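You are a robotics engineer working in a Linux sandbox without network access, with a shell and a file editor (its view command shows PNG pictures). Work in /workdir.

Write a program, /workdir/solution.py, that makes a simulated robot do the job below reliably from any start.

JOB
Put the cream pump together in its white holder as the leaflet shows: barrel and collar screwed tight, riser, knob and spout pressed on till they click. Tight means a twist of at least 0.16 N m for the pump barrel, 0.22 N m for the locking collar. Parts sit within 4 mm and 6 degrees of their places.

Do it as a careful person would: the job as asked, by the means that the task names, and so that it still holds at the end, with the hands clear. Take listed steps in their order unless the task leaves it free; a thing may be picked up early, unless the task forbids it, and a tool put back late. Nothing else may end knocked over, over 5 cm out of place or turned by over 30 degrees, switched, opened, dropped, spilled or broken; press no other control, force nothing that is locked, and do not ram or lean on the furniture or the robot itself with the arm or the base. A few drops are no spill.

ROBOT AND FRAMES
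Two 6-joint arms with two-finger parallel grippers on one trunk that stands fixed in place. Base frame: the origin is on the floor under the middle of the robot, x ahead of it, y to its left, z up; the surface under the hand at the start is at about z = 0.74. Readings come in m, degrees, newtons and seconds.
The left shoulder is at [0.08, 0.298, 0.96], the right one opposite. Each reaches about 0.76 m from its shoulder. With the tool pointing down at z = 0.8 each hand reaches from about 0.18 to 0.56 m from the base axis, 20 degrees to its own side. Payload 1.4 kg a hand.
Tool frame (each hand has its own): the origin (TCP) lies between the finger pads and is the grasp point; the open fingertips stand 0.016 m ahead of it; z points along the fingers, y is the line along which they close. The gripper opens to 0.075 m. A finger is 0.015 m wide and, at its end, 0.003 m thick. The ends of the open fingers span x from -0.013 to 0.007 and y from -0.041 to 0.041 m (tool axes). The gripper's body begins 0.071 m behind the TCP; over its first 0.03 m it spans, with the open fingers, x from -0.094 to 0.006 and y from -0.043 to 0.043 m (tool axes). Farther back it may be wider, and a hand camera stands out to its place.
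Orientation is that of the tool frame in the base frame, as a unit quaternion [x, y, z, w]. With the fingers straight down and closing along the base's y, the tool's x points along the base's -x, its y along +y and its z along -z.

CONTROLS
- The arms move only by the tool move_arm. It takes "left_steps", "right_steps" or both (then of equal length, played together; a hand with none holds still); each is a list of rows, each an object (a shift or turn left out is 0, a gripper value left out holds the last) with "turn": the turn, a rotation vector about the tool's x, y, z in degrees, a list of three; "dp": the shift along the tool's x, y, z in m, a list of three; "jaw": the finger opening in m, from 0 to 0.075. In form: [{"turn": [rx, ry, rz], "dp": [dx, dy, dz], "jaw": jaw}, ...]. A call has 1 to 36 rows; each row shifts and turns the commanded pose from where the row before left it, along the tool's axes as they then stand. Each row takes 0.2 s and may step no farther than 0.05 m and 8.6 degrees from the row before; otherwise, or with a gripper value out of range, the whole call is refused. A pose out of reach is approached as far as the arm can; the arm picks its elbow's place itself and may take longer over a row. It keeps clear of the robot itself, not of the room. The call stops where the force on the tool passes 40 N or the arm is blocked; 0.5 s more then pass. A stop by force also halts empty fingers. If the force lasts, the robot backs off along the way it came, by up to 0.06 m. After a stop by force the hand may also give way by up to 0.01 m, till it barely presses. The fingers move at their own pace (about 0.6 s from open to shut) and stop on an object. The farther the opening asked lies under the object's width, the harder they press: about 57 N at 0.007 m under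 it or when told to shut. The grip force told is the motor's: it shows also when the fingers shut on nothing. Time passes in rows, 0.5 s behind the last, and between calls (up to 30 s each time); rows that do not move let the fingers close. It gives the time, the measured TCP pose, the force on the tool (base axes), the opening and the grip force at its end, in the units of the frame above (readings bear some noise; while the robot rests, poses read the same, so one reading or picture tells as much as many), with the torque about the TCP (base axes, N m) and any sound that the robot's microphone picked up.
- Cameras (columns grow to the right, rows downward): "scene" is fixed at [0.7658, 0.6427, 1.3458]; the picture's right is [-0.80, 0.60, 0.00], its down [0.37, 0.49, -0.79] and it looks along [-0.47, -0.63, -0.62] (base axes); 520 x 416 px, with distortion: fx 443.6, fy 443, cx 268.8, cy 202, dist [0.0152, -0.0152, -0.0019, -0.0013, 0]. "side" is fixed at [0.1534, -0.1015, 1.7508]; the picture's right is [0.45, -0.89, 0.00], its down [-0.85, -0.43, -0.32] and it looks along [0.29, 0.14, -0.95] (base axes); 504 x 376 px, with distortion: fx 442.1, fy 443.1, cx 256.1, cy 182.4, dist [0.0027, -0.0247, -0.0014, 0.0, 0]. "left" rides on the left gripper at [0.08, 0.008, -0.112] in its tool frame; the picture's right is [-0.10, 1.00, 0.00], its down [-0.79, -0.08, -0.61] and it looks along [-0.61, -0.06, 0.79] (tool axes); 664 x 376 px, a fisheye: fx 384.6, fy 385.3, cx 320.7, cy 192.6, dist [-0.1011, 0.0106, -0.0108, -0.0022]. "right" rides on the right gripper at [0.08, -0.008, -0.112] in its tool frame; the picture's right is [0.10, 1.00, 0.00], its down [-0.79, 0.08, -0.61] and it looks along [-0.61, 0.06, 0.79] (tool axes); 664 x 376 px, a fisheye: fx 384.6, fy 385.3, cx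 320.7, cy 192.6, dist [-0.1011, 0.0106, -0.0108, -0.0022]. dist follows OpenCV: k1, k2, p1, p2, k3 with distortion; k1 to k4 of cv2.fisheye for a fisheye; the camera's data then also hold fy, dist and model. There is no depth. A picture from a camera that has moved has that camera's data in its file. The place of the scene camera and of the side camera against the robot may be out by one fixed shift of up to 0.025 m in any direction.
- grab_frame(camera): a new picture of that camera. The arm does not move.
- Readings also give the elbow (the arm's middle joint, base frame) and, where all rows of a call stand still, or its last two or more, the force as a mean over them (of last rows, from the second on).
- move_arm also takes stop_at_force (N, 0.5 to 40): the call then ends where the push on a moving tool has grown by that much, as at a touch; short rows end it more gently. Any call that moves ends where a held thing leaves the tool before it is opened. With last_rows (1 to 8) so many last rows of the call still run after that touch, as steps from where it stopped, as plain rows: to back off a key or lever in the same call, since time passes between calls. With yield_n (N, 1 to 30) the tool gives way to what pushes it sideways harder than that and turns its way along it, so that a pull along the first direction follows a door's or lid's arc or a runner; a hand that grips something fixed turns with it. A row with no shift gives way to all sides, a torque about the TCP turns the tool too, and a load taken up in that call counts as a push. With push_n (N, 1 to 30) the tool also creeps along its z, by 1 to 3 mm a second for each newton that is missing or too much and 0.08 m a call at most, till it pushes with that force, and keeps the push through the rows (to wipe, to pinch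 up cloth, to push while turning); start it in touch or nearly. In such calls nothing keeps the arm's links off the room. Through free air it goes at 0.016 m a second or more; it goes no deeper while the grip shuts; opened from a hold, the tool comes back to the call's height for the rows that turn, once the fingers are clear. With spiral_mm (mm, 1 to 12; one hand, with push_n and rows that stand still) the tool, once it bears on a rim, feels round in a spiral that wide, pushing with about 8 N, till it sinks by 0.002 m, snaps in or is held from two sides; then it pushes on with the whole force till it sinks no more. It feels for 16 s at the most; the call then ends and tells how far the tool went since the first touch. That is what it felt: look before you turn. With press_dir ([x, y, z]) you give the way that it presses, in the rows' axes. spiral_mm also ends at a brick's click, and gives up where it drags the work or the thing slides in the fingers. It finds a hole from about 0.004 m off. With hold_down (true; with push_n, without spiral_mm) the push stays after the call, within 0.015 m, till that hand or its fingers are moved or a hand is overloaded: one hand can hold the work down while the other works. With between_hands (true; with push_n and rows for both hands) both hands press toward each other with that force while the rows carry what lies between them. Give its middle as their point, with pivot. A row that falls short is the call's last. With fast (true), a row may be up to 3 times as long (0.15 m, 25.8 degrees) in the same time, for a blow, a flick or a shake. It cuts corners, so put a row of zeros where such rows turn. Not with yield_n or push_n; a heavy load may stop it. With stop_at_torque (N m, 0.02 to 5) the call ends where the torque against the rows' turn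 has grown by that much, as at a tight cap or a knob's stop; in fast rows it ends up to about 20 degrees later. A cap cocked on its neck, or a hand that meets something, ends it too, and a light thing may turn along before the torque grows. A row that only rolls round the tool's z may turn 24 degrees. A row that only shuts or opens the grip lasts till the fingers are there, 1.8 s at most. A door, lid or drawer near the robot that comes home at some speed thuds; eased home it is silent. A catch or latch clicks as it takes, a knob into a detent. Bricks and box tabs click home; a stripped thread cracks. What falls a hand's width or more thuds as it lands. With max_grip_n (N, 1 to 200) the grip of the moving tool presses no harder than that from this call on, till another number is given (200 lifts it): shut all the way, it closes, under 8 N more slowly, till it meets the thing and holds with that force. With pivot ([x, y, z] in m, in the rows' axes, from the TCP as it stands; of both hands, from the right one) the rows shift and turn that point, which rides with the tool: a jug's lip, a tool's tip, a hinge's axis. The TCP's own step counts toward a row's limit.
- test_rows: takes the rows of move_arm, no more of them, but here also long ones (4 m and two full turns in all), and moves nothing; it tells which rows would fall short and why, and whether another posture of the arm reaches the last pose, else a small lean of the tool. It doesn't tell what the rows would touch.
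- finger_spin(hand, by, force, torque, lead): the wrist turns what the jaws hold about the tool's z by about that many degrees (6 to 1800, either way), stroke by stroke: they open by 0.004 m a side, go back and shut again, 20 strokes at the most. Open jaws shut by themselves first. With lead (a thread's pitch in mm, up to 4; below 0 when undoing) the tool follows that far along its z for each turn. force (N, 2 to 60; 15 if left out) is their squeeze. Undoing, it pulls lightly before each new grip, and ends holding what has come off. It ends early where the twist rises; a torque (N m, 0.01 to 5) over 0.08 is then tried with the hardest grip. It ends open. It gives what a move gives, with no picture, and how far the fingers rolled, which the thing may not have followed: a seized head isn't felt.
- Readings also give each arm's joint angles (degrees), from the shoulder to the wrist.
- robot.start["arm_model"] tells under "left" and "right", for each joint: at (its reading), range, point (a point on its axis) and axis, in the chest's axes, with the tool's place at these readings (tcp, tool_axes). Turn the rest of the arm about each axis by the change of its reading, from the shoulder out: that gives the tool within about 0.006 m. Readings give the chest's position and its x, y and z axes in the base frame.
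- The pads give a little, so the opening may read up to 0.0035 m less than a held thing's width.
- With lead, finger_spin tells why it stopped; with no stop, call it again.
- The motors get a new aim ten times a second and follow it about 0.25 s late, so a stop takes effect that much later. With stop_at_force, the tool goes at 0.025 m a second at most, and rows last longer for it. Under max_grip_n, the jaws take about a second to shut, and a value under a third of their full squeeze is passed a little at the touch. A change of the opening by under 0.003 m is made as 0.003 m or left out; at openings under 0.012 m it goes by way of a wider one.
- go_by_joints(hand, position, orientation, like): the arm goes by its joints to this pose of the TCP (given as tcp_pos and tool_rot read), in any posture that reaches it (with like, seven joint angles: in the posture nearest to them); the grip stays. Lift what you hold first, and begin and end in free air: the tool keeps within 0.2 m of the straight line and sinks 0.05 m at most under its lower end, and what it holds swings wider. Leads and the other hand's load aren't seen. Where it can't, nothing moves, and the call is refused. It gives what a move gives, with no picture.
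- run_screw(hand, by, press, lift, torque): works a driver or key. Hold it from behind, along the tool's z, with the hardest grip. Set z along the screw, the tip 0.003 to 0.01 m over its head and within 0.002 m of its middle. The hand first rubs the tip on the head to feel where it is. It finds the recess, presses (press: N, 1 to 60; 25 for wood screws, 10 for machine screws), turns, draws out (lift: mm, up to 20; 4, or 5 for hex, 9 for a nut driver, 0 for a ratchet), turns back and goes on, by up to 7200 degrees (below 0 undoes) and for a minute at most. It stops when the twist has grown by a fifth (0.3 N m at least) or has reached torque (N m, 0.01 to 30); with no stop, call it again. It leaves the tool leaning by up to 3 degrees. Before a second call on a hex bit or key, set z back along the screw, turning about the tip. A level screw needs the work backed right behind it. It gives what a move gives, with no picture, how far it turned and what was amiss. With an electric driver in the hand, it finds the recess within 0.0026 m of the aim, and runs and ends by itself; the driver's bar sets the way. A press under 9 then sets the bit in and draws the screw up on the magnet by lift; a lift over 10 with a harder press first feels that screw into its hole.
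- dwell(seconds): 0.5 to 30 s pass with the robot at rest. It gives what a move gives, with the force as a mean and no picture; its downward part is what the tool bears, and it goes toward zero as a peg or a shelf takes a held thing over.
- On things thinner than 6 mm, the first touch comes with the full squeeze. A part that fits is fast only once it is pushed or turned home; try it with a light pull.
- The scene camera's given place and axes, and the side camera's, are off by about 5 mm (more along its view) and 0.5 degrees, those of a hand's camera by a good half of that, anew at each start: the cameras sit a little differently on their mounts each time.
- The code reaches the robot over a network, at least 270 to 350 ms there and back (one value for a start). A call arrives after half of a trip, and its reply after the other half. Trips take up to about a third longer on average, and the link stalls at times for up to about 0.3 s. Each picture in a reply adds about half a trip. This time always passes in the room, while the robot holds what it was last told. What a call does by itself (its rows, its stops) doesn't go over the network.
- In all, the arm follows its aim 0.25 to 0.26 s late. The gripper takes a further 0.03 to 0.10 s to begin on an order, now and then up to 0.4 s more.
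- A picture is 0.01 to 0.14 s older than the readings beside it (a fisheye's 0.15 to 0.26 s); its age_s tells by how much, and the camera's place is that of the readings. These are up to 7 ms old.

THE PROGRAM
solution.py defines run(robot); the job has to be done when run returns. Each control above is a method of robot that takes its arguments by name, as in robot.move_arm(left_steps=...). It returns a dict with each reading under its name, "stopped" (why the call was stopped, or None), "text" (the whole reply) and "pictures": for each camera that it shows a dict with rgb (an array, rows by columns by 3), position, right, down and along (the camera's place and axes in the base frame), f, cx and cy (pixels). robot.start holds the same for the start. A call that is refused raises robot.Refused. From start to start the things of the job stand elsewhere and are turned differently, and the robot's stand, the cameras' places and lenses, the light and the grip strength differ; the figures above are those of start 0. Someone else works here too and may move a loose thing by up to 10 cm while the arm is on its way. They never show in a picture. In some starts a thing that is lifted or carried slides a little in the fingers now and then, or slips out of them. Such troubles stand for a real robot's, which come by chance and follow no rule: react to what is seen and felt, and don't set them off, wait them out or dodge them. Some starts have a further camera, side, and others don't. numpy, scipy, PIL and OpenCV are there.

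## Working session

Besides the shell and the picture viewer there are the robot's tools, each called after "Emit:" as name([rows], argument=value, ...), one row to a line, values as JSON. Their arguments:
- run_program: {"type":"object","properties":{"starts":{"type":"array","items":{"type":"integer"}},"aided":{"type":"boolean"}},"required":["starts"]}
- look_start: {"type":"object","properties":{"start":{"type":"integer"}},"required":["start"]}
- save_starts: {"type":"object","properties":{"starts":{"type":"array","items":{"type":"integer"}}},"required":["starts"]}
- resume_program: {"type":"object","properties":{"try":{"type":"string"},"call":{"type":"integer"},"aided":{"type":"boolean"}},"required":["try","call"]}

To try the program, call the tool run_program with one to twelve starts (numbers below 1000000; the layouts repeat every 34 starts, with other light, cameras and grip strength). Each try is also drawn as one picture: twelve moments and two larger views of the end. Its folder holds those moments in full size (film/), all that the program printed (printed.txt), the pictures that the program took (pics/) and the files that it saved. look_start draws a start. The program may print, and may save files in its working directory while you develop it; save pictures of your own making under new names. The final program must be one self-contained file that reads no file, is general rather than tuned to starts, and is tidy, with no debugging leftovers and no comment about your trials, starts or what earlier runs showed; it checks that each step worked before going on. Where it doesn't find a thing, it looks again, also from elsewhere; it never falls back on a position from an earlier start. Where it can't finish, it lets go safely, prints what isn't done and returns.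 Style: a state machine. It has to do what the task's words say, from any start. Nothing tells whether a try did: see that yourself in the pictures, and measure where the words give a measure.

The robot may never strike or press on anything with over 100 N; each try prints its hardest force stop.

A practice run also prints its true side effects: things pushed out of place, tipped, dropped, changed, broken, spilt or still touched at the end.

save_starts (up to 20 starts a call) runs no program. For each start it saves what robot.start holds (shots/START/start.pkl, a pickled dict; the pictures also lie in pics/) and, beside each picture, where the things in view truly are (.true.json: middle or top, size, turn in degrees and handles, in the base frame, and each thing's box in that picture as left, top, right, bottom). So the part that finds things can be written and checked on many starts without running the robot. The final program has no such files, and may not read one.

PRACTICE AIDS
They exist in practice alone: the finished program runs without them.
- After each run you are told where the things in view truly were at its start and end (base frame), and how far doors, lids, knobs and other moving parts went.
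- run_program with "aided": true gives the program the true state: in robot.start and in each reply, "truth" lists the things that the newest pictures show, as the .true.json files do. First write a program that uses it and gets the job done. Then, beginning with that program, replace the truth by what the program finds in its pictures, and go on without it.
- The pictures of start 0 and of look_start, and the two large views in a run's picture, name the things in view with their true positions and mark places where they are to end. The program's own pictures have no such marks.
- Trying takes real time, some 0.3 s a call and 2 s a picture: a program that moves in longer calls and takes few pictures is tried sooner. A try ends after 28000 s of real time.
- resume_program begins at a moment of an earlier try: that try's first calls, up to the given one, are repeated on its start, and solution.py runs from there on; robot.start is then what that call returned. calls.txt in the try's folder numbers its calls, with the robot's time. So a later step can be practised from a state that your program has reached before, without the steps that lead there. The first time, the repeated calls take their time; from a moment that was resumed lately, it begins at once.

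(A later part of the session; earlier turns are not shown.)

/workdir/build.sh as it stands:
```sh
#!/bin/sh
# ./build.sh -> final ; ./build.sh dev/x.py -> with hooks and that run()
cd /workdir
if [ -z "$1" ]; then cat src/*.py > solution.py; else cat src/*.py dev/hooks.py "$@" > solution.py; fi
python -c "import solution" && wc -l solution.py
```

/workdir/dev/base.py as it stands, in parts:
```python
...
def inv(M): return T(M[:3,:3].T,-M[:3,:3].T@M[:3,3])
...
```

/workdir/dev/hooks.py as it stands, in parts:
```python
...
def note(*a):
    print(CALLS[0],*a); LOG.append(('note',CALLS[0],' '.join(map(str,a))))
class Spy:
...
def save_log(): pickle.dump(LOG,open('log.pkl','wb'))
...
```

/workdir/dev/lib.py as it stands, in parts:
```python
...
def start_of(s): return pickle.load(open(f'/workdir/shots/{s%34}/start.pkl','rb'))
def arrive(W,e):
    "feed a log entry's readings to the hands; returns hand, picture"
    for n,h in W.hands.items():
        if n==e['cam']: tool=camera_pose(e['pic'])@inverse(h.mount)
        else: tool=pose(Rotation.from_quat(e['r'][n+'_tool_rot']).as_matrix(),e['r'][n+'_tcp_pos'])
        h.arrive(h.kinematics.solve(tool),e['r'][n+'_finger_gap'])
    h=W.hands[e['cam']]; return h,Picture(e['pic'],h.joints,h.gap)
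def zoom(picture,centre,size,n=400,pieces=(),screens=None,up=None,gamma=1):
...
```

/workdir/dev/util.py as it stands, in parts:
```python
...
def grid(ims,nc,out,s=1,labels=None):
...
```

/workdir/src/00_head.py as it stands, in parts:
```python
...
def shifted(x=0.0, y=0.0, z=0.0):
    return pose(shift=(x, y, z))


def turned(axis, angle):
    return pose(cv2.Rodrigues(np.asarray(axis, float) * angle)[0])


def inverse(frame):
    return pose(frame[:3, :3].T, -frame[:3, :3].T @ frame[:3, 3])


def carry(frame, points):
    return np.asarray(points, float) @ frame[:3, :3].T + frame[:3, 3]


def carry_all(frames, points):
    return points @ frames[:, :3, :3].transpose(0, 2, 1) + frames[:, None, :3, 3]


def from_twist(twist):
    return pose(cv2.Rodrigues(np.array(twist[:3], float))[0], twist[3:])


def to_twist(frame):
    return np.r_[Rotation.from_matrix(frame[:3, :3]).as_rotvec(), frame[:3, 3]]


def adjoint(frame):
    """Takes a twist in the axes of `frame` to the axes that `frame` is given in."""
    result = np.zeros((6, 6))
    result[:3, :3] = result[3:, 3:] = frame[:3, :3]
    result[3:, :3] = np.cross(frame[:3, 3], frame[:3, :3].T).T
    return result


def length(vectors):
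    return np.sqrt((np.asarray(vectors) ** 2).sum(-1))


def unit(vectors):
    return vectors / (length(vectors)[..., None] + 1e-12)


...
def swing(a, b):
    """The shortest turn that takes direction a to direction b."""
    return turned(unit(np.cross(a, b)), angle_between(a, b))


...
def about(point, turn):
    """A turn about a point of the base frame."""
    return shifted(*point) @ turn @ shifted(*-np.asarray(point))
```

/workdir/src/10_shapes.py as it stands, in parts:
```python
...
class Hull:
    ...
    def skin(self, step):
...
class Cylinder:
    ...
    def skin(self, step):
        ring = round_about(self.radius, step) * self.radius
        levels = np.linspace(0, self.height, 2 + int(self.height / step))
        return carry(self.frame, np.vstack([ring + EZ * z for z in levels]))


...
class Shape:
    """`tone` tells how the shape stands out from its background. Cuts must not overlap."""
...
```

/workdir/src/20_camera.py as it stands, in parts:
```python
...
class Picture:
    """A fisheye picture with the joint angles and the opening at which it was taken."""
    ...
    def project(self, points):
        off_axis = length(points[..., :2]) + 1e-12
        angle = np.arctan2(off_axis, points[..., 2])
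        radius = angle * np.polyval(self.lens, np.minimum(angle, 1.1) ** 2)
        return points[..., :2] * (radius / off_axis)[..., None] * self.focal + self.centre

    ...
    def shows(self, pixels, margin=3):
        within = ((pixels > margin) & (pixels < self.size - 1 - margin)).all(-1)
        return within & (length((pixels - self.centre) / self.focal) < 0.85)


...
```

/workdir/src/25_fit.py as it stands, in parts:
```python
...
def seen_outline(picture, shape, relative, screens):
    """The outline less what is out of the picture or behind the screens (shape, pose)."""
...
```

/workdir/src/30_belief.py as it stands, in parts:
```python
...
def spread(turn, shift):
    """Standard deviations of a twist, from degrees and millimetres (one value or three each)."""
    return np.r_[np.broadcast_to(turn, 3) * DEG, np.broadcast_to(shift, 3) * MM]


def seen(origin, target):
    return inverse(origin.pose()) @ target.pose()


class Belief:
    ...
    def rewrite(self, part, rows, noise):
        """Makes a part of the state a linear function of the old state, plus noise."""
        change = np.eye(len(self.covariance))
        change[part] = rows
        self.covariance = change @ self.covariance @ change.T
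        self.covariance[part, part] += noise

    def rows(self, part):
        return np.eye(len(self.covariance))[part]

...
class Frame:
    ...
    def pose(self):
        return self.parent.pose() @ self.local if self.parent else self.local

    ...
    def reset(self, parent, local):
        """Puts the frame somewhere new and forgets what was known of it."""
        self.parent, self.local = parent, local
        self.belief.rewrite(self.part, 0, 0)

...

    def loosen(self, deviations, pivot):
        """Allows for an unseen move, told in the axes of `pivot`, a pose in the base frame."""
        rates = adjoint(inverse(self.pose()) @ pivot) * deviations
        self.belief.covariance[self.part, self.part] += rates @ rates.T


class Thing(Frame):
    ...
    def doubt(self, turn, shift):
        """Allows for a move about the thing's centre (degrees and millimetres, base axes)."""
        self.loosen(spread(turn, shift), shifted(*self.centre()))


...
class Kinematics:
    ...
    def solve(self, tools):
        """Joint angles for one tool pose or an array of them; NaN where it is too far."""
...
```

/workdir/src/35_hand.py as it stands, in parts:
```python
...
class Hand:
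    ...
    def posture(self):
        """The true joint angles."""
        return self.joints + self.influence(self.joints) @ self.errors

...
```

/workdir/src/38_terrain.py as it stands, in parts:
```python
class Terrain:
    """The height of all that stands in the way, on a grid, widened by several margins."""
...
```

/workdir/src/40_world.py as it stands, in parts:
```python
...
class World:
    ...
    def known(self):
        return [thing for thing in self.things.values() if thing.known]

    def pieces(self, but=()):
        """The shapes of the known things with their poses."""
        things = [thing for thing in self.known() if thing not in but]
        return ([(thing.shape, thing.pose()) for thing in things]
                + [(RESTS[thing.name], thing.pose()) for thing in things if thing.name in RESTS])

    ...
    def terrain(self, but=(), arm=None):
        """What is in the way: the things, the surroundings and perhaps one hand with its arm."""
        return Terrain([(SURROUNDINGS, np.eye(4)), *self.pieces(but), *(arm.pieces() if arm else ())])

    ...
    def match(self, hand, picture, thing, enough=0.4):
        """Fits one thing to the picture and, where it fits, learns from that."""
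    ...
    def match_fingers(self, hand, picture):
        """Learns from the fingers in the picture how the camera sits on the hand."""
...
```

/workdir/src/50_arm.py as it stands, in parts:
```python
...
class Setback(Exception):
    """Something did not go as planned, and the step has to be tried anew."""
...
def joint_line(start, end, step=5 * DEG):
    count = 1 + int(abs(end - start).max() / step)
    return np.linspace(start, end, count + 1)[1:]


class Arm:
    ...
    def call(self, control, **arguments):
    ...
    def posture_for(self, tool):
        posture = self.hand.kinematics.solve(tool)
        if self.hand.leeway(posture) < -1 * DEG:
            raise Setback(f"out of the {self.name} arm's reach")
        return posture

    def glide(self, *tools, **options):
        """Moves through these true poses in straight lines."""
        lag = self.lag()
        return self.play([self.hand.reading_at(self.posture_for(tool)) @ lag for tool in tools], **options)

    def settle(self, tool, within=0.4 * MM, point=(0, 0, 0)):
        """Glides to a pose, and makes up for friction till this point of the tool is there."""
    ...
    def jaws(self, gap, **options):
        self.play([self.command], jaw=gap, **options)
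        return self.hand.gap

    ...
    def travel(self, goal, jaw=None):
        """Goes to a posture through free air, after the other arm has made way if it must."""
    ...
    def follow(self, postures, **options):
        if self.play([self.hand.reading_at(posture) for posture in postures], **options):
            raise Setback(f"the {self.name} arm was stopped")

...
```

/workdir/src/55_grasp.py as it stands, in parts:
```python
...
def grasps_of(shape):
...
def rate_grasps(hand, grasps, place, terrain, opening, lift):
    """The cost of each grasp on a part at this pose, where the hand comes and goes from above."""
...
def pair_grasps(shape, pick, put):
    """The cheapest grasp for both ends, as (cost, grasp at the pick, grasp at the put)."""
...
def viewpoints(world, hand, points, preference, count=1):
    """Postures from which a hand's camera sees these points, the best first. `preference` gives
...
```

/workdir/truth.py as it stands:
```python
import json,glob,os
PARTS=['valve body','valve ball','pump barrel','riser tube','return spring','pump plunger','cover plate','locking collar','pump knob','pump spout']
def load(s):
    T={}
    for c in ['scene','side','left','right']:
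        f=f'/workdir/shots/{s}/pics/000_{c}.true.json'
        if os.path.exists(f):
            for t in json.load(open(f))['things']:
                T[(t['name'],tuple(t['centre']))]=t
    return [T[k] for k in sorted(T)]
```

```bash
cd /workdir && cat > dev/t12.py <<'EOF'
from lib import *
st=start_of(0); W=World(st); h=W.hands['left']; h.errors[:]=0; p=Picture(st['pictures']['left'],h.joints,0)
rng=np.random.default_rng(0)
Q=np.round(rng.uniform([-60,-25,60,20,-45,-100],[50,55,150,82,45,100],(60000,6))/5)*5; Q[:,3]=np.minimum(Q[:,3],80); q=Q*DEG
pcs=h.pieces(q,0.0); ok=np.ones(len(q),bool)
for sh,pl in pcs[:4]+pcs[5:]:
    P=carry_all(pl,sh.skin[::7]); ok&=(P[...,2].min(1)>0.915)&(P[...,1].min(1)>-0.08)&(P[...,1].max(1)<0.58)
    ok&=~((P[...,0]>0.50+0.3*(P[...,2]-0.74))&(P[...,2]<1.06)).any(1)
C=pcs[0][1]@h.mount; ok&=C[:,2,2]<-0.6; ok&=C[:,2,3]<1.12
q,C,Q=q[ok],C[ok],Q[ok]; print(len(q))
G=np.stack(np.meshgrid(np.arange(0.19,0.72,0.03),np.arange(-0.03,0.54,0.03),[0.75]),-1).reshape(-1,3)
X=carry_all(np.linalg.inv(C),G); U=p.project(X); vis=p.shows(U,30)&~((U[...,1]>135)&(abs(U[...,0]-320)<(U[...,1]-115)*0.7))&(U[...,1]<320)
D=C[:,None,:3,3]-G; dist=length(D); el=D[...,2]/dist; Qual=vis*el**1.5*(0.33/dist)**1.5; D=D/dist[...,None]
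def score(S):
    w=Qual[S]; sim=np.exp((np.einsum('agk,bgk->abg',D[S],D[S])-1)/0.02); eff=w*w/(np.einsum('abg,bg->ag',sim,w)+1e-9)
    return np.log(eff.sum(0)+0.2).mean()+0.03*np.log(q[S].std(0)).sum()
S=list(rng.integers(len(q),size=8)); best=score(S)
for it in range(40000):
    T=S.copy(); T[it%8]=rng.integers(len(q)); sc=score(T)
    if sc>best: S,best=T,sc
import itertools as it
S=min(it.permutations(S),key=lambda s:abs(np.diff(Q[list(s)]*[1.5,1.5,1,1,1,.5],axis=0)).max(1).sum()); S=list(S)
print(best); print(Q[S].astype(int).tolist()); print(C[S,:3,3]); print(vis[S].sum(0).reshape(19,-1))
EOF
python dev/t12.py
```

```text
3390
0.6017290801849233
[[-40, -25, 150, 25, -35, 95], [-10, -15, 135, 50, -40, 90], [-30, 35, 80, 65, -40, 95], [5, 35, 65, 80, -20, 95], [-40, 5, 110, 80, -10, -45], [-20, 40, 65, 65, 20, -90], [-5, 5, 120, 45, 40, -100], [25, 35, 80, 60, 35, -95]]
[[0.286 0.283 1.075]
 [0.288 0.393 1.11 ]
 [0.504 0.194 1.09 ]
 [0.489 0.473 1.109]
 [0.139 0.14  1.06 ]
 [0.435 0.019 1.073]
 [0.345 0.144 1.098]
 [0.502 0.359 1.08 ]]Traceback (most recent call last):
  File "/workdir/dev/t12.py", line 23, in <module>
    print(best); print(Q[S].astype(int).tolist()); print(C[S,:3,3]); print(vis[S].sum(0).reshape(19,-1))
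                                                                           ~~~~~~~~~~~~~~~~~~~~~^^^^^^^
ValueError: cannot reshape array of size 360 into shape (19,newaxis)
```

```bash
cd /workdir && cat > src/70_cell.py <<'EOF'
# ---------------------------------------------------------------------------------------------
# Skills: looking, picking up and putting down.
# ---------------------------------------------------------------------------------------------

# Postures of the left arm (degrees) from which its camera sees its half of the table.
SURVEY = np.array([[-40, 5, 110, 80, -10, -45], [-20, 40, 65, 65, 20, -90], [-5, 5, 120, 45, 40, -100],
                   [25, 35, 80, 60, 35, -95], [5, 35, 65, 80, -20, 95], [-30, 35, 80, 65, -40, 95],
                   [-10, -15, 135, 50, -40, 90], [-40, -25, 150, 25, -35, 95]]) * DEG


@dataclass
class Carry:
    """A way to bring a part somewhere: the arm, its grasp, and the part's pose at the end."""
    cost: float
    arm: Arm
    grasp: Grasp
    goal: np.ndarray


class Cell:
    def __init__(self, robot):
        self.world = World(robot.start)
        self.things = self.world.things
        self.arms = [Arm(robot, self.world, hand) for hand in self.world.hands.values()]
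        self.arms[0].partner, self.arms[1].partner = self.arms[::-1]

    def look(self, arm, *things):
        """Takes a picture and fits the fixed things to it, and then these."""
        picture = arm.picture()
        for name in ("holder", "left board", "right board"):
            anchor = self.things[name]
            if anchor.known and anchor not in things and length(seen(arm.hand.camera, anchor)[:3, 3]) < 0.35:
                self.world.match(arm.hand, picture, anchor, 0.5)
        return [self.world.match(arm.hand, picture, thing) for thing in things]

    def straighten(self, thing):
        """Turns the axes of a round thing about its own z so that x is level."""
        place = thing.pose()
        if thing.shape is BALL:
            thing.turn_axes(about(BALL.centre, pose(place[:3, :3].T)))
        elif thing.shape in SYMMETRIC:
            thing.turn_axes(turned(EZ, np.arctan2(-place[2, 0], place[2, 1])))

    def plan_carry(self, thing, goal, lift=0.03):
        self.straighten(thing)
        grasps = grasps_of(thing.shape)
        here = self.world.terrain()
        there = Terrain([(SURROUNDINGS, np.eye(4)), (thing.shape, goal), *self.world.pieces([thing])])
        options = []
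        for arm in self.arms:
            pick = rate_grasps(arm.hand, grasps, thing.pose(), here, 0.012, 0.03)
            put = rate_grasps(arm.hand, grasps, goal, there, 0.008, lift)
            cost, first, last = pair_grasps(thing.shape, pick, put)
            options.append(Carry(cost, arm, first, goal @ last.tool @ inverse(first.tool)))
        return min(options, key=lambda option: option.cost)

    def pick(self, arm, thing, grasp):
        hand = arm.hand
        arm.travel(arm.posture_for(shifted(z=0.03) @ thing.pose() @ grasp.tool), grasp.width + 0.012)
        thing.doubt((1, 1, 2), (2, 2, 0.5))
        for height in (0.012, 0):
            self.look(arm, thing)
            arm.settle(shifted(z=height) @ thing.pose() @ grasp.tool, 0.7 * MM)
        self.look(arm, thing)
        arm.settle(thing.pose() @ grasp.tool, 0.7 * MM)
        gap = arm.jaws(SHUT)
        if not -0.0045 < gap - grasp.width < 0.002:
            arm.jaws(grasp.width + 0.012)
            raise Setback(f"missed the {thing.name}")
        self.take_over(arm, thing, grasp)
        arm.glide(shifted(z=0.028) @ hand.pose(), step=0.01)

    def take_over(self, arm, thing, grasp):
        """The pads have drawn the part into their middle, and parallel to them."""
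        local = seen(arm.hand, thing)
        point = carry(local, grasp.point)
        across = local[:3, :3] @ grasp.tool[:3, 1]
        if next(grip.round for grip in GRIPS[thing.shape] if grip.width * MM == grasp.width):
            across = unit(EY - local[:3, 2] * local[1, 2])
        thing.reset(arm.hand, shifted(y=-point[1]) @ about(point, swing(across, EY)) @ local)
        thing.loosen(spread((1, 2, 1.5), (1, 0.3, 1)), arm.hand.pose() @ shifted(*point * (1, 0, 1)))
        arm.load, arm.grasp = thing, grasp

    def tool_for(self, thing, place):
        """The tool pose that brings the held thing to this pose."""
        return place @ inverse(thing.local)

    def watch(self, arm, point):
        """Brings an arm's camera to look at a point from across the other camera's view."""
        theirs = unit((point - arm.partner.hand.camera.pose()[:3, 3]) * (1, 1, 0))
        points = point + 0.018 * np.vstack([np.eye(3), -np.eye(3)])

        def preference(views):
            return 2 * (unit(views * (1, 1, 0)) @ theirs) ** 2 + 4 * (views[:, 2] + 0.42) ** 2

        postures = viewpoints(self.world, arm.hand, points, preference)
        if not postures:
            raise Setback("no view of the work")
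        arm.travel(postures[0])


EOF
python - <<'EOF'
p='/workdir/src/30_belief.py'; s=open(p).read()
s=s.replace('''    def loosen(self, deviations, pivot):''','''    def turn_axes(self, turn):
        self.local = self.local @ turn
        self.belief.rewrite(self.part, adjoint(inverse(turn)) @ self.belief.rows(self.part), 0)

    def loosen(self, deviations, pivot):''')
open(p,'w').write(s)
p='/workdir/dev/lib.py'; s=open(p).read()
s=s.replace("h.arrive(h.kinematics.solve(tool),e","h.arrive(tool,e")
open(p,'w').write(s)
EOF
cat > dev/xbase.py <<'EOF'
TN={'valve body':'body','pump barrel':'barrel','riser tube':'riser','return spring':'spring','pump plunger':'plunger','cover plate':'cover','locking collar':'collar','pump knob':'knob','pump spout':'spout'}
def named(truth):
    out={}
    for t in truth:
        if t['name'] in TN: out[TN[t['name']]]=t
        elif t['name']=='valve ball': out['second ball' if 'first ball' in out else 'first ball']=t
        elif t['name']=='drying board': out['left board' if t['centre'][1]>0 else 'right board']=t
    return out
def aid(c,truth):
    for n,t in named(truth).items():
        th=c.things[n]; R=turned(EZ,t['yaw']*DEG)
        if 'board' in n: th.reset(None,shifted(*t['centre'][:2],0.748)@R); th.doubt((0.02,0.02,0.5),(0.4,0.4,0.05))
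        else: th.reset(None,shifted(*t['centre'])@R@shifted(*-th.shape.centre)); th.doubt((t['tilt']+.1,t['tilt']+.1,1),(.6,.6,.6))
        th.known=True
def survey(c,robot):
    for arm in c.arms:
        h=arm.hand; c.world.match_fingers(h,Picture(robot.start['pictures'][arm.name],h.joints,h.gap))
        arm.jaws(0.014); c.world.match_fingers(h,arm.picture())
        for q in SURVEY:
            arm.follow(joint_line(h.posture(),q*(h.side,1,1,1,h.side,h.side)))
            p=arm.picture()
            for n in ('left board','right board'): c.world.match(h,p,c.things[n])
            if c.things['holder'].known:
                for t in c.world.known():
                    if 'board' not in t.name and t.name!='leaflet': c.world.match(h,p,t)
        arm.follow(joint_line(h.posture(),arm.parking))
def state(arm,tag=''):
    r=arm.reply; n=arm.name; lag=arm.command[:3,3]-arm.hand.reading[:3,3]
    note(tag,n[0],'tcp',arm.hand.pose()[:3,3]*1e3,'lag',lag*1e3,'F',np.array(r.get(n+'_mean force',r[n+'_force'])),'T',np.array(r[n+'_wrist_torque']),'gap %.1f %.0fN'%(arm.hand.gap*1e3,r[n+'_finger_force']))
def tr(robot,*names):
    for t in robot.truth or []:
        if any(n in t['name'] for n in names): note('   truth',t['name'],t['centre'],t['yaw'],t['tilt'],t['foot_top_z'])
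def rel(a,b):
    return to_twist(inverse(a)@b)/spread(1,1)
def freeze(c,name):
    R=c.arms[0].robot
    for a in c.arms: a.robot=None; a.reply={k:v for k,v in a.reply.items() if k!='pictures'}
    import io
    class P(pickle.Pickler):
        def persistent_id(s,o):
            if isinstance(o,Shape):
                for k,v in globals().items():
                    if v is o: return k
            return None
    with open(f'snap_{name}.pkl','wb') as f: P(f).dump(c)
    for a in c.arms: a.robot=R
    note('SNAP',name)
def thaw(path,robot):
    class U(pickle.Unpickler):
        def persistent_load(s,k): return globals()[k]
        def find_class(s,m,n): return globals()[n] if n in globals() and not m.startswith(('numpy','builtins')) else super().find_class(m,n)
    c=U(open(path,'rb')).load()
    for a in c.arms: a.robot=robot
    return c
def run(robot):
    robot=Spy(robot)
    try: experiment(robot)
    except Exception: note(traceback.format_exc()[-900:])
    save_log()
EOF
cat > dev/x1.py <<'EOF'
def experiment(robot):
    c=Cell(robot); aid(c,robot.truth); T=c.things
    T['holder'].reset(None,shifted(0.483,0.001,0.747)@turned(EZ,-90*DEG)); T['holder'].doubt((.02,.02,1),(1.5,1.5,.5)); T['holder'].known=True
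    T['leaflet'].reset(None,shifted(0.79,0.02,0.74)@turned(EZ,-90*DEG)); T['leaflet'].known=True
    survey(c,robot); freeze(c,'survey')
    body=T['body']; goal=T['holder'].pose()
    plan=c.plan_carry(body,goal); arm=plan.arm; note(plan.cost,arm.name,plan.grasp.tool[:3],plan.grasp.width)
    c.pick(arm,body,plan.grasp); state(arm,'picked'); b=body.local.copy()
    c.look(arm,body); note('in hand',rel(b,body.local))
    arm.travel(arm.posture_for(c.tool_for(body,shifted(z=0.03)@goal)))
    c.watch(arm.partner,carry(goal,(0,0,0.02)))
    for z in (0.014,0.014):
        for a in c.arms:
            f=c.look(a,T['holder'],body); note(a.name,[x and round(x.share,2) for x in f],rel(T['holder'].pose(),body.pose()))
        arm.settle(c.tool_for(body,T['holder'].pose()@shifted(z=z))); state(arm,'hover')
    tr(robot,'body'); freeze(c,'hover')
    for k in range(9):
        arm.glide(shifted(z=-0.002)@arm.hand.pose()); state(arm,rel(T['holder'].pose(),body.pose()))
    for a in c.arms:
        f=c.look(a,T['holder'],body); note(a.name,[x and round(x.share,2) for x in f],rel(T['holder'].pose(),body.pose()))
    tr(robot,'body')
EOF
./build.sh dev/xbase.py dev/x1.py
cat > dev/fake.py <<'EOF'
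"kinematic stand-in for the robot (blank pictures) to catch code errors"
import sys,pickle,numpy as np; sys.path.insert(0,'/workdir'); sys.path.insert(0,'/workdir/dev')
import solution as S
from truth import load
from scipy.spatial.transform import Rotation as R
class Fake:
    class Refused(Exception): pass
    def __init__(s,n):
        s.start=pickle.load(open(f'/workdir/shots/{n}/start.pkl','rb')); s.start['truth']=load(n); W=S.World(s.start)
        s.T={k:h.reading for k,h in W.hands.items()}; s.M={k:h.mount for k,h in W.hands.items()}; s.gap={k:.075 for k in s.T}; s.shut=0.0318
    def r(s):
        o=dict(stopped=None,text='')
        for k,T in s.T.items(): o.update({k+'_tcp_pos':T[:3,3],k+'_tool_rot':R.from_matrix(T[:3,:3]).as_quat(),k+'_finger_gap':s.gap[k],k+'_force':[0,0,0],k+'_wrist_torque':[0,0,0],k+'_finger_force':0})
        return o
    def move_arm(s,**k):
        for h in s.T:
            for row in k.get(h+'_steps',[]):
                assert np.linalg.norm(row['dp'])<=0.05 and np.linalg.norm(row['turn'])<=8.6
                s.T[h]=s.T[h]@S.from_twist(np.r_[np.radians(row['turn']),row['dp']])
                if 'jaw' in row: s.gap[h]=row['jaw'] or s.gap[h]-0.013
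        return s.r()
    def dwell(s,**k): return s.r()
    def grab_frame(s,camera):
        p=dict(s.start['pictures'][camera]); C=s.T[camera]@s.M[camera]; p.update(position=C[:3,3],right=C[:3,0],down=C[:3,1],along=C[:3,2],rgb=np.random.randint(100,104,p['rgb'].shape).astype(np.uint8))
        return dict(pictures={camera:p},text='',truth=s.start['truth'])
if __name__=='__main__':
    import os; os.chdir('/workdir/tmp'); S.run(Fake(int(sys.argv[1])))
EOF
time python dev/fake.py 0
```

```text
1374 solution.py
40 SNAP survey
40 1.416190670322909 left [[-0.   -1.    0.    0.04]
 [-0.94  0.    0.34 -0.  ]
 [-0.34  0.   -0.94  0.04]] 0.0318
48 picked l tcp [363.27 308.25 815.25] lag [ 0. -0.  0.] F [0 0 0] T [0 0 0] gap 30.8 0N
49 in hand [0. 0. 0. 0. 0. 0.]
52 left [np.float64(0.01), np.float64(0.0)] [-0.  0.  0. -0. -0. 30.]
53 right [np.float64(0.01), np.float64(0.0)] [-0.  0.  0. -0. -0. 30.]
54 hover l tcp [480.09 -34.   801.99] lag [ 0. -0.  0.] F [0 0 0] T [0 0 0] gap 30.8 0N
55 left [np.float64(0.01), np.float64(0.0)] [-0.  0.  0. -0. -0. 14.]
56 right [np.float64(0.01), np.float64(0.0)] [-0.  0.  0. -0. -0. 14.]
56 hover l tcp [480.09 -34.   801.99] lag [ 0. -0.  0.] F [0 0 0] T [0 0 0] gap 30.8 0N
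56    truth valve body [0.329, 0.316, 0.767] -8.0 6 [0.74, 0.793]
56 SNAP hover
57 [-0.    0.    0.   -0.01 -0.01 11.99] l tcp [480.09 -34.   799.99] lag [ 0. -0.  0.] F [0 0 0] T [0 0 0] gap 30.8 0N
58 [-0.    0.    0.   -0.01 -0.01  9.99] l tcp [480.09 -33.99 797.98] lag [ 0. -0.  0.] F [0 0 0] T [0 0 0] gap 30.8 0N
59 [-0.    0.    0.   -0.01 -0.01  7.99] l tcp [480.08 -33.99 795.98] lag [ 0. -0.  0.] F [0 0 0] T [0 0 0] gap 30.8 0N
60 [-0.    0.    0.   -0.01 -0.02  5.99] l tcp [480.08 -33.99 793.98] lag [ 0. -0.  0.] F [0 0 0] T [0 0 0] gap 30.8 0N
61 [-0.    0.    0.   -0.02 -0.02  3.98] l tcp [480.08 -33.99 791.97] lag [ 0. -0.  0.] F [0 0 0] T [0 0 0] gap 30.8 0N
62 [-0.    0.    0.   -0.02 -0.02  1.98] l tcp [480.07 -33.98 789.97] lag [ 0. -0.  0.] F [0 0 0] T [0 0 0] gap 30.8 0N
63 [-0.01  0.    0.   -0.02 -0.03 -0.02] l tcp [480.07 -33.98 787.97] lag [ 0. -0.  0.] F [0 0 0] T [0 0 0] gap 30.8 0N
64 [-0.01  0.01  0.   -0.03 -0.03 -2.03] l tcp [480.07 -33.98 785.96] lag [ 0. -0.  0.] F [0 0 0] T [0 0 0] gap 30.8 0N
65 [-0.01  0.01  0.   -0.03 -0.03 -4.03] l tcp [480.06 -33.98 783.96] lag [ 0. -0.  0.] F [0 0 0] T [0 0 0] gap 30.8 0N
66 left [np.float64(0.01), np.float64(0.0)] [-0.01  0.01  0.   -0.03 -0.03 -4.03]
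67 right [np.float64(0.01), np.float64(0.01)] [-0.01  0.01  0.   -0.03 -0.03 -4.03]
67    truth valve body [0.329, 0.316, 0.767] -8.0 6 [0.74, 0.793]
real	0m9.874s
user	0m14.127s
sys	0m0.301s
```

Emit:
run_program(starts=[0], aided=true)

```text
start 0: the program ran to its end; ended at 83 s after 40 calls; force stops 0; side effects: none; picture: runs/007_start0/film.png
truly, at the start (base frame, m): valve body middle [0.329, 0.316, 0.767], turned -8.0 degrees; valve ball middle [0.53, 0.302, 0.755], turned 159.0 degrees; valve ball middle [0.406, 0.387, 0.747], turned 130.0 degrees; return spring middle [0.296, 0.065, 0.767], turned -22.0 degrees; pump plunger middle [0.62, 0.127, 0.777], turned 12.0 degrees; cover plate middle [0.347, -0.291, 0.754], turned 133.0 degrees; pump barrel middle [0.465, 0.327, 0.798], turned -75.0 degrees; riser tube middle [0.452, -0.24, 0.808], turned -81.0 degrees; locking collar middle [0.6, 0.008, 0.75], turned -3.0 degrees; pump knob middle [0.596, -0.149, 0.752], turned 122.0 degrees; pump spout middle [0.465, -0.313, 0.779], turned -81.0 degrees; drying board middle [0.448, 0.245, 0.752], turned -90.0 degrees; drying board middle [0.403, -0.248, 0.76], turned -81.0 degrees; red plug middle [0.384, 0.558, 0.747], turned -90.0 degrees; green plug middle [0.3, 0.558, 0.747], turned -90.0 degrees; yellow price ticket middle [0.45, -0.729, 0.77], turned -90.0 degrees
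truly, at the end (base frame, m): valve body middle [0.329, 0.316, 0.767], turned -8.0 degrees; valve ball middle [0.53, 0.302, 0.755], turned 159.0 degrees; valve ball middle [0.406, 0.387, 0.747], turned 130.0 degrees; return spring middle [0.296, 0.065, 0.767], turned -22.0 degrees; pump plunger middle [0.62, 0.127, 0.777], turned 12.0 degrees; cover plate middle [0.347, -0.291, 0.754], turned 133.0 degrees; pump barrel middle [0.465, 0.327, 0.798], turned -75.0 degrees; riser tube middle [0.452, -0.24, 0.808], turned -81.0 degrees; locking collar middle [0.6, 0.008, 0.75], turned -3.0 degrees; pump knob middle [0.596, -0.149, 0.752], turned 122.0 degrees; pump spout middle [0.465, -0.313, 0.779], turned -81.0 degrees; drying board middle [0.403, -0.248, 0.76], turned -81.0 degrees; drying board middle [0.448, 0.245, 0.752], turned -90.0 degrees; green plug middle [0.3, 0.558, 0.747], turned -90.0 degrees; red plug middle [0.384, 0.558, 0.747], turned -90.0 degrees; blue plug middle [0.342, 0.628, 0.747], turned -90.0 degrees
40 Traceback (most recent call last):
  File "solution.py", line 1351, in run
    try: experiment(robot)
         ~~~~~~~~~~^^^^^^^
  File "solution.py", line 1358, in experiment
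    survey(c,robot); freeze(c,'survey')
                     ~~~~~~^^^^^^^^^^^^
  File "solution.py", line 1339, in freeze
    with open(f'snap_{name}.pkl','wb') as f: P(f).dump(c)
                                             ~~~~~~~~~^^^
_pickle.PicklingError: Can't pickle <class '<run_path>.Cell'>: import of module '<run_path>' failed
```

```bash
cd /workdir && python - <<'EOF'
p='dev/xbase.py'; s=open(p).read()
s=s.replace("            if isinstance(o,Shape):","            if isinstance(o,Shape) or (isinstance(o,type) and o.__module__==Shape.__module__):")
open(p,'w').write(s)
EOF
./build.sh dev/xbase.py dev/x1.py && python dev/fake.py 0 | grep SNAP
```

```text
1374 solution.py
40 SNAP survey
56 SNAP hover
```

Emit:
run_program(starts=[0], aided=true)

```text
start 0: the program ran to its end; ended at 133 s after 80 calls; force stops 0; side effects: pump valve is still touched; picture: runs/008_start0/film.png
truly, at the start (base frame, m): valve body middle [0.329, 0.316, 0.767], turned -8.0 degrees; valve ball middle [0.53, 0.302, 0.755], turned 159.0 degrees; valve ball middle [0.406, 0.387, 0.747], turned 130.0 degrees; return spring middle [0.296, 0.065, 0.767], turned -22.0 degrees; pump plunger middle [0.62, 0.127, 0.777], turned 12.0 degrees; cover plate middle [0.347, -0.291, 0.754], turned 133.0 degrees; pump barrel middle [0.465, 0.327, 0.798], turned -75.0 degrees; riser tube middle [0.452, -0.24, 0.808], turned -81.0 degrees; locking collar middle [0.6, 0.008, 0.75], turned -3.0 degrees; pump knob middle [0.596, -0.149, 0.752], turned 122.0 degrees; pump spout middle [0.465, -0.313, 0.779], turned -81.0 degrees; drying board middle [0.448, 0.245, 0.752], turned -90.0 degrees; drying board middle [0.403, -0.248, 0.76], turned -81.0 degrees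; red plug middle [0.384, 0.558, 0.747], turned -90.0 degrees; green plug middle [0.3, 0.558, 0.747], turned -90.0 degrees; yellow price ticket middle [0.45, -0.729, 0.77], turned -90.0 degrees
truly, at the end (base frame, m): valve body middle [0.489, 0.005, 0.774], turned -90.0 degrees; valve ball middle [0.53, 0.302, 0.755], turned 159.0 degrees; valve ball middle [0.406, 0.387, 0.747], turned 130.0 degrees; return spring middle [0.296, 0.065, 0.767], turned -22.0 degrees; pump plunger middle [0.62, 0.127, 0.777], turned 12.0 degrees; cover plate middle [0.347, -0.291, 0.754], turned 133.0 degrees; pump barrel middle [0.465, 0.327, 0.798], turned -75.0 degrees; riser tube middle [0.452, -0.24, 0.808], turned -81.0 degrees; locking collar middle [0.6, 0.008, 0.75], turned -3.0 degrees; pump knob middle [0.596, -0.149, 0.752], turned 122.0 degrees; pump spout middle [0.465, -0.313, 0.779], turned -81.0 degrees; drying board middle [0.403, -0.248, 0.76], turned -81.0 degrees; drying board middle [0.448, 0.245, 0.752], turned -90.0 degrees; leaflet middle [0.77, 0.115, 0.873], turned -86.0 degrees
vey
40 1.9426261166632917 left [[-0.91 -0.26  0.33  0.03]
 [-0.24  0.97  0.09 -0.  ]
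 [-0.34  0.   -0.94  0.04]] 0.0318
54 picked l tcp [354.39 312.7  816.65] lag [ 2.   -0.59  1.7 ] F [-1.5 -0.6 -4. ] T [-0.01 -0.07 -0.03] gap 30.6 57N
55 in hand [ 0.6  -0.1   0.05 -0.02  0.06 -0.26]
58 left [np.float64(0.35), np.float64(0.56)] [ 0.79  0.18  0.6   0.92  4.77 26.36]
59 right [np.float64(0.68), np.float64(0.23)] [ 0.79  0.18  0.66  0.9   4.83 26.35]
63 hover l tcp [486.98 -30.89 802.08] lag [-2.64 -1.06 -3.63] F [-6.8  4.4  3.6] T [ 0.28 -0.06  0.06] gap 30.6 56N
64 left [np.float64(0.4), np.float64(0.55)] [ 0.17  0.72 -0.28 -4.83  1.22 12.18]
65 right [np.float64(0.71), np.float64(0.16)] [ 0.17  0.73 -0.27 -4.83  1.22 12.18]
69 hover l tcp [486.22 -32.82 802.15] lag [-2.53 -2.13 -0.54] F [-6.5  5.3 -0.7] T [ 0.06 -0.14 -0.03] gap 30.6 57N
69    truth valve body [0.488, 0.007, 0.778] -91.0 4 [0.754, 0.802]
69 SNAP hover
70 [-0.32 -0.55  0.05  2.52 -1.5  13.42] l tcp [485.74 -33.32 801.65] lag [-2.05 -1.62 -2.05] F [-10.4   8.9  -2.4] T [-0.08 -0.09 -0.06] gap 30.6 56N
71 [-0.48 -0.58  0.02  2.53 -1.61 13.24] l tcp [485.72 -33.31 801.48] lag [-2.06 -1.61 -3.85] F [-0.3  0.5  2.5] T [ 0.09  0.04 -0.04] gap 30.6 57N
72 [-0.28 -0.48  0.31  2.66 -0.93 11.89] l tcp [486.43 -33.51 800.08] lag [-2.78 -1.4  -4.45] F [ 5.5 -4.3  5.1] T [0.39 0.06 0.07] gap 30.6 57N
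73 [ 0.1  -0.51  0.54  3.52 -0.42  9.94] l tcp [486.79 -34.35 798.14] lag [-3.09 -0.59 -4.55] F [ 4.8 -3.3  4.7] T [ 0.45 -0.01  0.06] gap 30.6 57N
74 [ 0.02 -0.44  0.53  3.67 -0.38  8.52] l tcp [486.88 -34.55 796.68] lag [-3.21 -0.38 -5.06] F [-5.   4.5  6.3] T [ 0.48 -0.03  0.08] gap 30.6 58N
75 [ 0.08 -0.51  0.7   3.05 -0.01  6.75] l tcp [487.3  -33.88 794.96] lag [-3.62 -1.06 -5.36] F [ 6.6 -4.8  8.5] T [ 0.38 -0.04  0.1 ] gap 30.6 57N
76 [ 0.11 -0.51  0.54  3.95 -0.58  6.15] l tcp [486.63 -34.78 794.36] lag [-2.94 -0.15 -6.76] F [ 5.8 -3.4 10.4] T [ 0.43 -0.06  0.08] gap 30.6 57N
77 [ 0.12 -0.49  0.45  3.95 -0.81  5.76] l tcp [486.34 -34.79 793.95] lag [-2.65 -0.14 -8.36] F [ 4.9 -3.5 10.6] T [ 0.51 -0.06  0.07] gap 30.6 57N
78 [ 0.12 -0.49  0.45  4.04 -0.71  5.36] l tcp [486.44 -34.89 793.56] lag [-2.77 -0.03 -9.96] F [-5.8  5.2 10.6] T [ 0.17 -0.17  0.03] gap 30.6 57N
79 left [np.float64(0.27), np.float64(0.33)] [ 0.06 -0.55  0.5   4.36 -1.07  5.66]
80 right [np.float64(0.71), np.float64(0.15)] [ 0.06 -0.55  0.51  4.36 -1.07  5.66]
80    truth valve body [0.489, 0.005, 0.774] -90.0 6 [0.747, 0.801]
```

```bash
cd /workdir && cat > dev/view.py <<'EOF'
"view.py RUN call[,call..] [thing|-] [size]: overlays of logged fits (red=before, green/magenta=after)"
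from lib import *
def loadlog(run):
    d=glob.glob(f'/workdir/runs/{run}*')[0]; return pickle.load(open(d+'/log.pkl','rb'))
def picture_at(L,n):
    e=next(e for e in L if e[0]=='call' and e[1]==n); cam,p=next(iter(e[4]['pictures'].items()))
    return Picture({**p,'rgb':cv2.imdecode(p['rgb'],1)},None,None)
def draw(L,n,focus=None,size=None,px=480,plain=False):
    p=picture_at(L,n); F=[e for e in L if e[0]=='fit' and e[1]==n]
    lab=f'{n} '+' '.join(f'{e[3][:6]}:{e[6]:.2f}' for e in F)
    if not F: return p.rgb,lab
    hand=inverse(F[0][8])@F[0][10]; scr=[(PALM,hand)]+[(FINGERS[s],hand@shifted(y=s*F[0][9]/2)) for s in (-1,1)]
    e=next((e for e in F if e[3]==focus),F[-1]); sh=SHAPES[e[3]]
    if focus=='-':
        im=cv2.resize(p.rgb,None,fx=1.4,fy=1.4,interpolation=cv2.INTER_CUBIC)
        for e in F:
            o=seen_outline(p,SHAPES[e[3]],e[5],scr)
            for u in (p.project(carry(e[5],o.points))+.5)*1.4-.5: cv2.circle(im,tuple((u*16).astype(int)),12,(0,255,0) if e[6]>0.4 else (255,0,0),-1,cv2.LINE_AA,4)
        return im,lab
    return zoom(p,carry(e[5],sh.centre),size or sh.radius*2.3,px,[] if plain else [(SHAPES[f[3]],f[5]) for f in F],scr+[(SHAPES[f[3]],f[5]) for f in F],F[0][8][2,:3],0.7),lab
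if __name__=='__main__':
    L=loadlog(sys.argv[1]); focus=sys.argv[3] if len(sys.argv)>3 else None; size=float(sys.argv[4]) if len(sys.argv)>4 else None
    R=[draw(L,int(n.rstrip('p')),focus,size,plain=n.endswith('p')) for n in sys.argv[2].split(',')]
    grid([r[0] for r in R],2 if focus=='-' else 4,'/workdir/tmp/a.png',1,[r[1] for r in R])
EOF
python - <<'EOF'
import sys; sys.path.insert(0,'/workdir/dev')
from view import *
L=loadlog('008')
for e in L:
    if e[0]=='fit' and e[3] in('body','holder'): print(e[1],e[2][0],e[3],'%.2f/%.0f'%e[6:8],(to_twist(inverse(e[4])@e[5])/spread(1,1)).round(1))
    if e[0]=='call' and e[1]>57 and e[1]<70 and e[2]=='move_arm': print(e[1],{k:np.sum([r['dp']+r['turn'] for r in v],0).round(4) for k,v in e[3].items()},e[4]['left_tcp_pos'],e[4]['left_joint angles'])
EOF
python dev/view.py 008 42,55,58,59,64,65,79,80 body 0.17
```

```text
4 l holder 0.78/28 [ 0.1 -0.1 -0.  -2.1  2.4  0.6]
4 l body 0.68/52 [ 1.8 -7.7 -0.   0.8 -0.3 -2.3]
6 l holder 0.62/172 [-1.2 -0.2  0.6  0.6  2.5 -5.4]
6 l body 0.72/41 [-0.2 -0.3 -0.  -0.5  0.9 -4.1]
8 l holder 0.48/147 [ 0.  -0.1  0.1 -0.8  0.1  0.5]
10 l body 0.70/63 [-0.1  1.2  0.4 -4.4  0.1 -4. ]
13 l body 0.68/38 [-0.1 -0.1 -0.3  0.4 -0.7 -6.8]
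15 l holder 0.63/5 [ 0.   0.  -0.   0.1 -0.1  0.1]
15 l body 0.71/58 [ 0.2 -0.2  0.1 -0.8 -0.1 -0.9]
17 l body 0.60/19 [ 0.   0.1  0.3  0.4 -0.6  0.4]
19 l holder 0.65/114 [ 0.  -0.1  0.5 -1.1  0.4  2.9]
19 l body 0.60/75 [ 0.   0.1  0.2 -0.2 -1.3  3.8]
26 r holder 0.54/155 [ 0.3  0.5  0.1 -2.6  0.6  7.5]
28 r holder 0.69/148 [-0.1  0.4 -0.2  1.5  0.8  3.2]
35 r holder 0.39/5 [ 0.  -0.   0.1 -0.3 -0.2  0.3]
39 r holder 0.62/115 [-0.1  0.  -0.3  2.   1.   0.7]
42 l body 0.61/75 [ 0.7 -0.1 -0.2 -0.2  0.6  1.5]
47 l body 0.59/93 [ 0.3  0.3  0.2 -0.6  0.   1. ]
52 l body 0.56/109 [-0.3  0.3  0.2 -0.8 -0.   0.3]
55 l body 0.58/94 [ 0.7 -0.1 -0.  -0.  -0.  -0.3]
58 l holder 0.35/61 [ 0.5 -0.6  0.1  3.4  1.5  5.1]
58 l body 0.56/93 [ 0.2 -0.  -0.1  0.3  0.1 -0.2]
59 r holder 0.68/126 [ 1.2  0.8 -0.  -4.4  0.8  6. ]
59 r body 0.23/75 [-1.1  1.3  0.3 -5.4 -5.8 -7.7]
60 {'left_steps': array([ 0.007, -0.004,  0.01 ,  0.977,  0.036,  0.339])} [0.4914, -0.035, 0.8026] [36.6, 64.4, 0.0, 46.2, 52.3, 77.0, -36.2]
61 {'left_steps': array([ 0.   , -0.001,  0.002,  0.262, -0.276,  0.015])} [0.4904, -0.0349, 0.8018] [36.6, 63.8, 0.0, 47.6, 51.3, 77.0, -36.1]
62 {'left_steps': array([-0.   ,  0.   ,  0.001,  0.473,  0.021, -0.006])} [0.4914, -0.0344, 0.8015] [36.4, 64.3, 0.0, 46.7, 51.9, 76.6, -36.2]
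63 {'left_steps': array([-0.001, -0.001,  0.001,  0.167,  0.138,  0.214])} [0.4906, -0.035, 0.8013] [36.5, 64.4, 0.0, 46.6, 52.0, 76.6, -36.5]
64 l holder 0.40/89 [ 0.1 -0.7  0.2  5.  -1.4  2.2]
64 l body 0.55/93 [ 0.2  0.3  0.1  0.4  0.1 -0.2]
65 r holder 0.71/124 [ 0.6  0.1 -0.3 -0.1 -0.5  0.5]
65 r body 0.16/72 [-0.2  0.2 -0.  -0.5 -0.2  0.6]
66 {'left_steps': array([-0.005, -0.002, -0.001,  0.255, -0.669, -0.349])} [0.49, -0.037, 0.8016] [36.7, 64.6, 0.0, 46.0, 52.3, 76.5, -36.4]
67 {'left_steps': array([-0.003, -0.001, -0.001,  0.208, -0.719, -0.355])} [0.4897, -0.0397, 0.8032] [36.7, 64.7, 0.0, 45.5, 52.4, 75.8, -36.2]
68 {'left_steps': array([-0.   , -0.   , -0.001, -0.209, -0.111, -0.356])} [0.4892, -0.0394, 0.803] [36.7, 64.2, 0.0, 46.6, 51.6, 75.8, -36.1]
69 {'left_steps': array([-0.001,  0.   , -0.001, -0.129,  0.142, -0.215])} [0.4885, -0.0412, 0.804] [36.7, 64.2, 0.0, 46.4, 51.7, 75.3, -35.8]
79 l holder 0.27/82 [ 0.2 -0.3  0.6 -0.1  1.2  1.6]
79 l body 0.33/83 [-0.   0.3 -0.1  0.2  0.1 -0.3]
80 r holder 0.71/99 [ 0.2  0.1 -0.2 -0.   0.3 -0.3]
80 r body 0.15/45 [-0.1 -0.   0.  -0.4  0.1  0.7]
```

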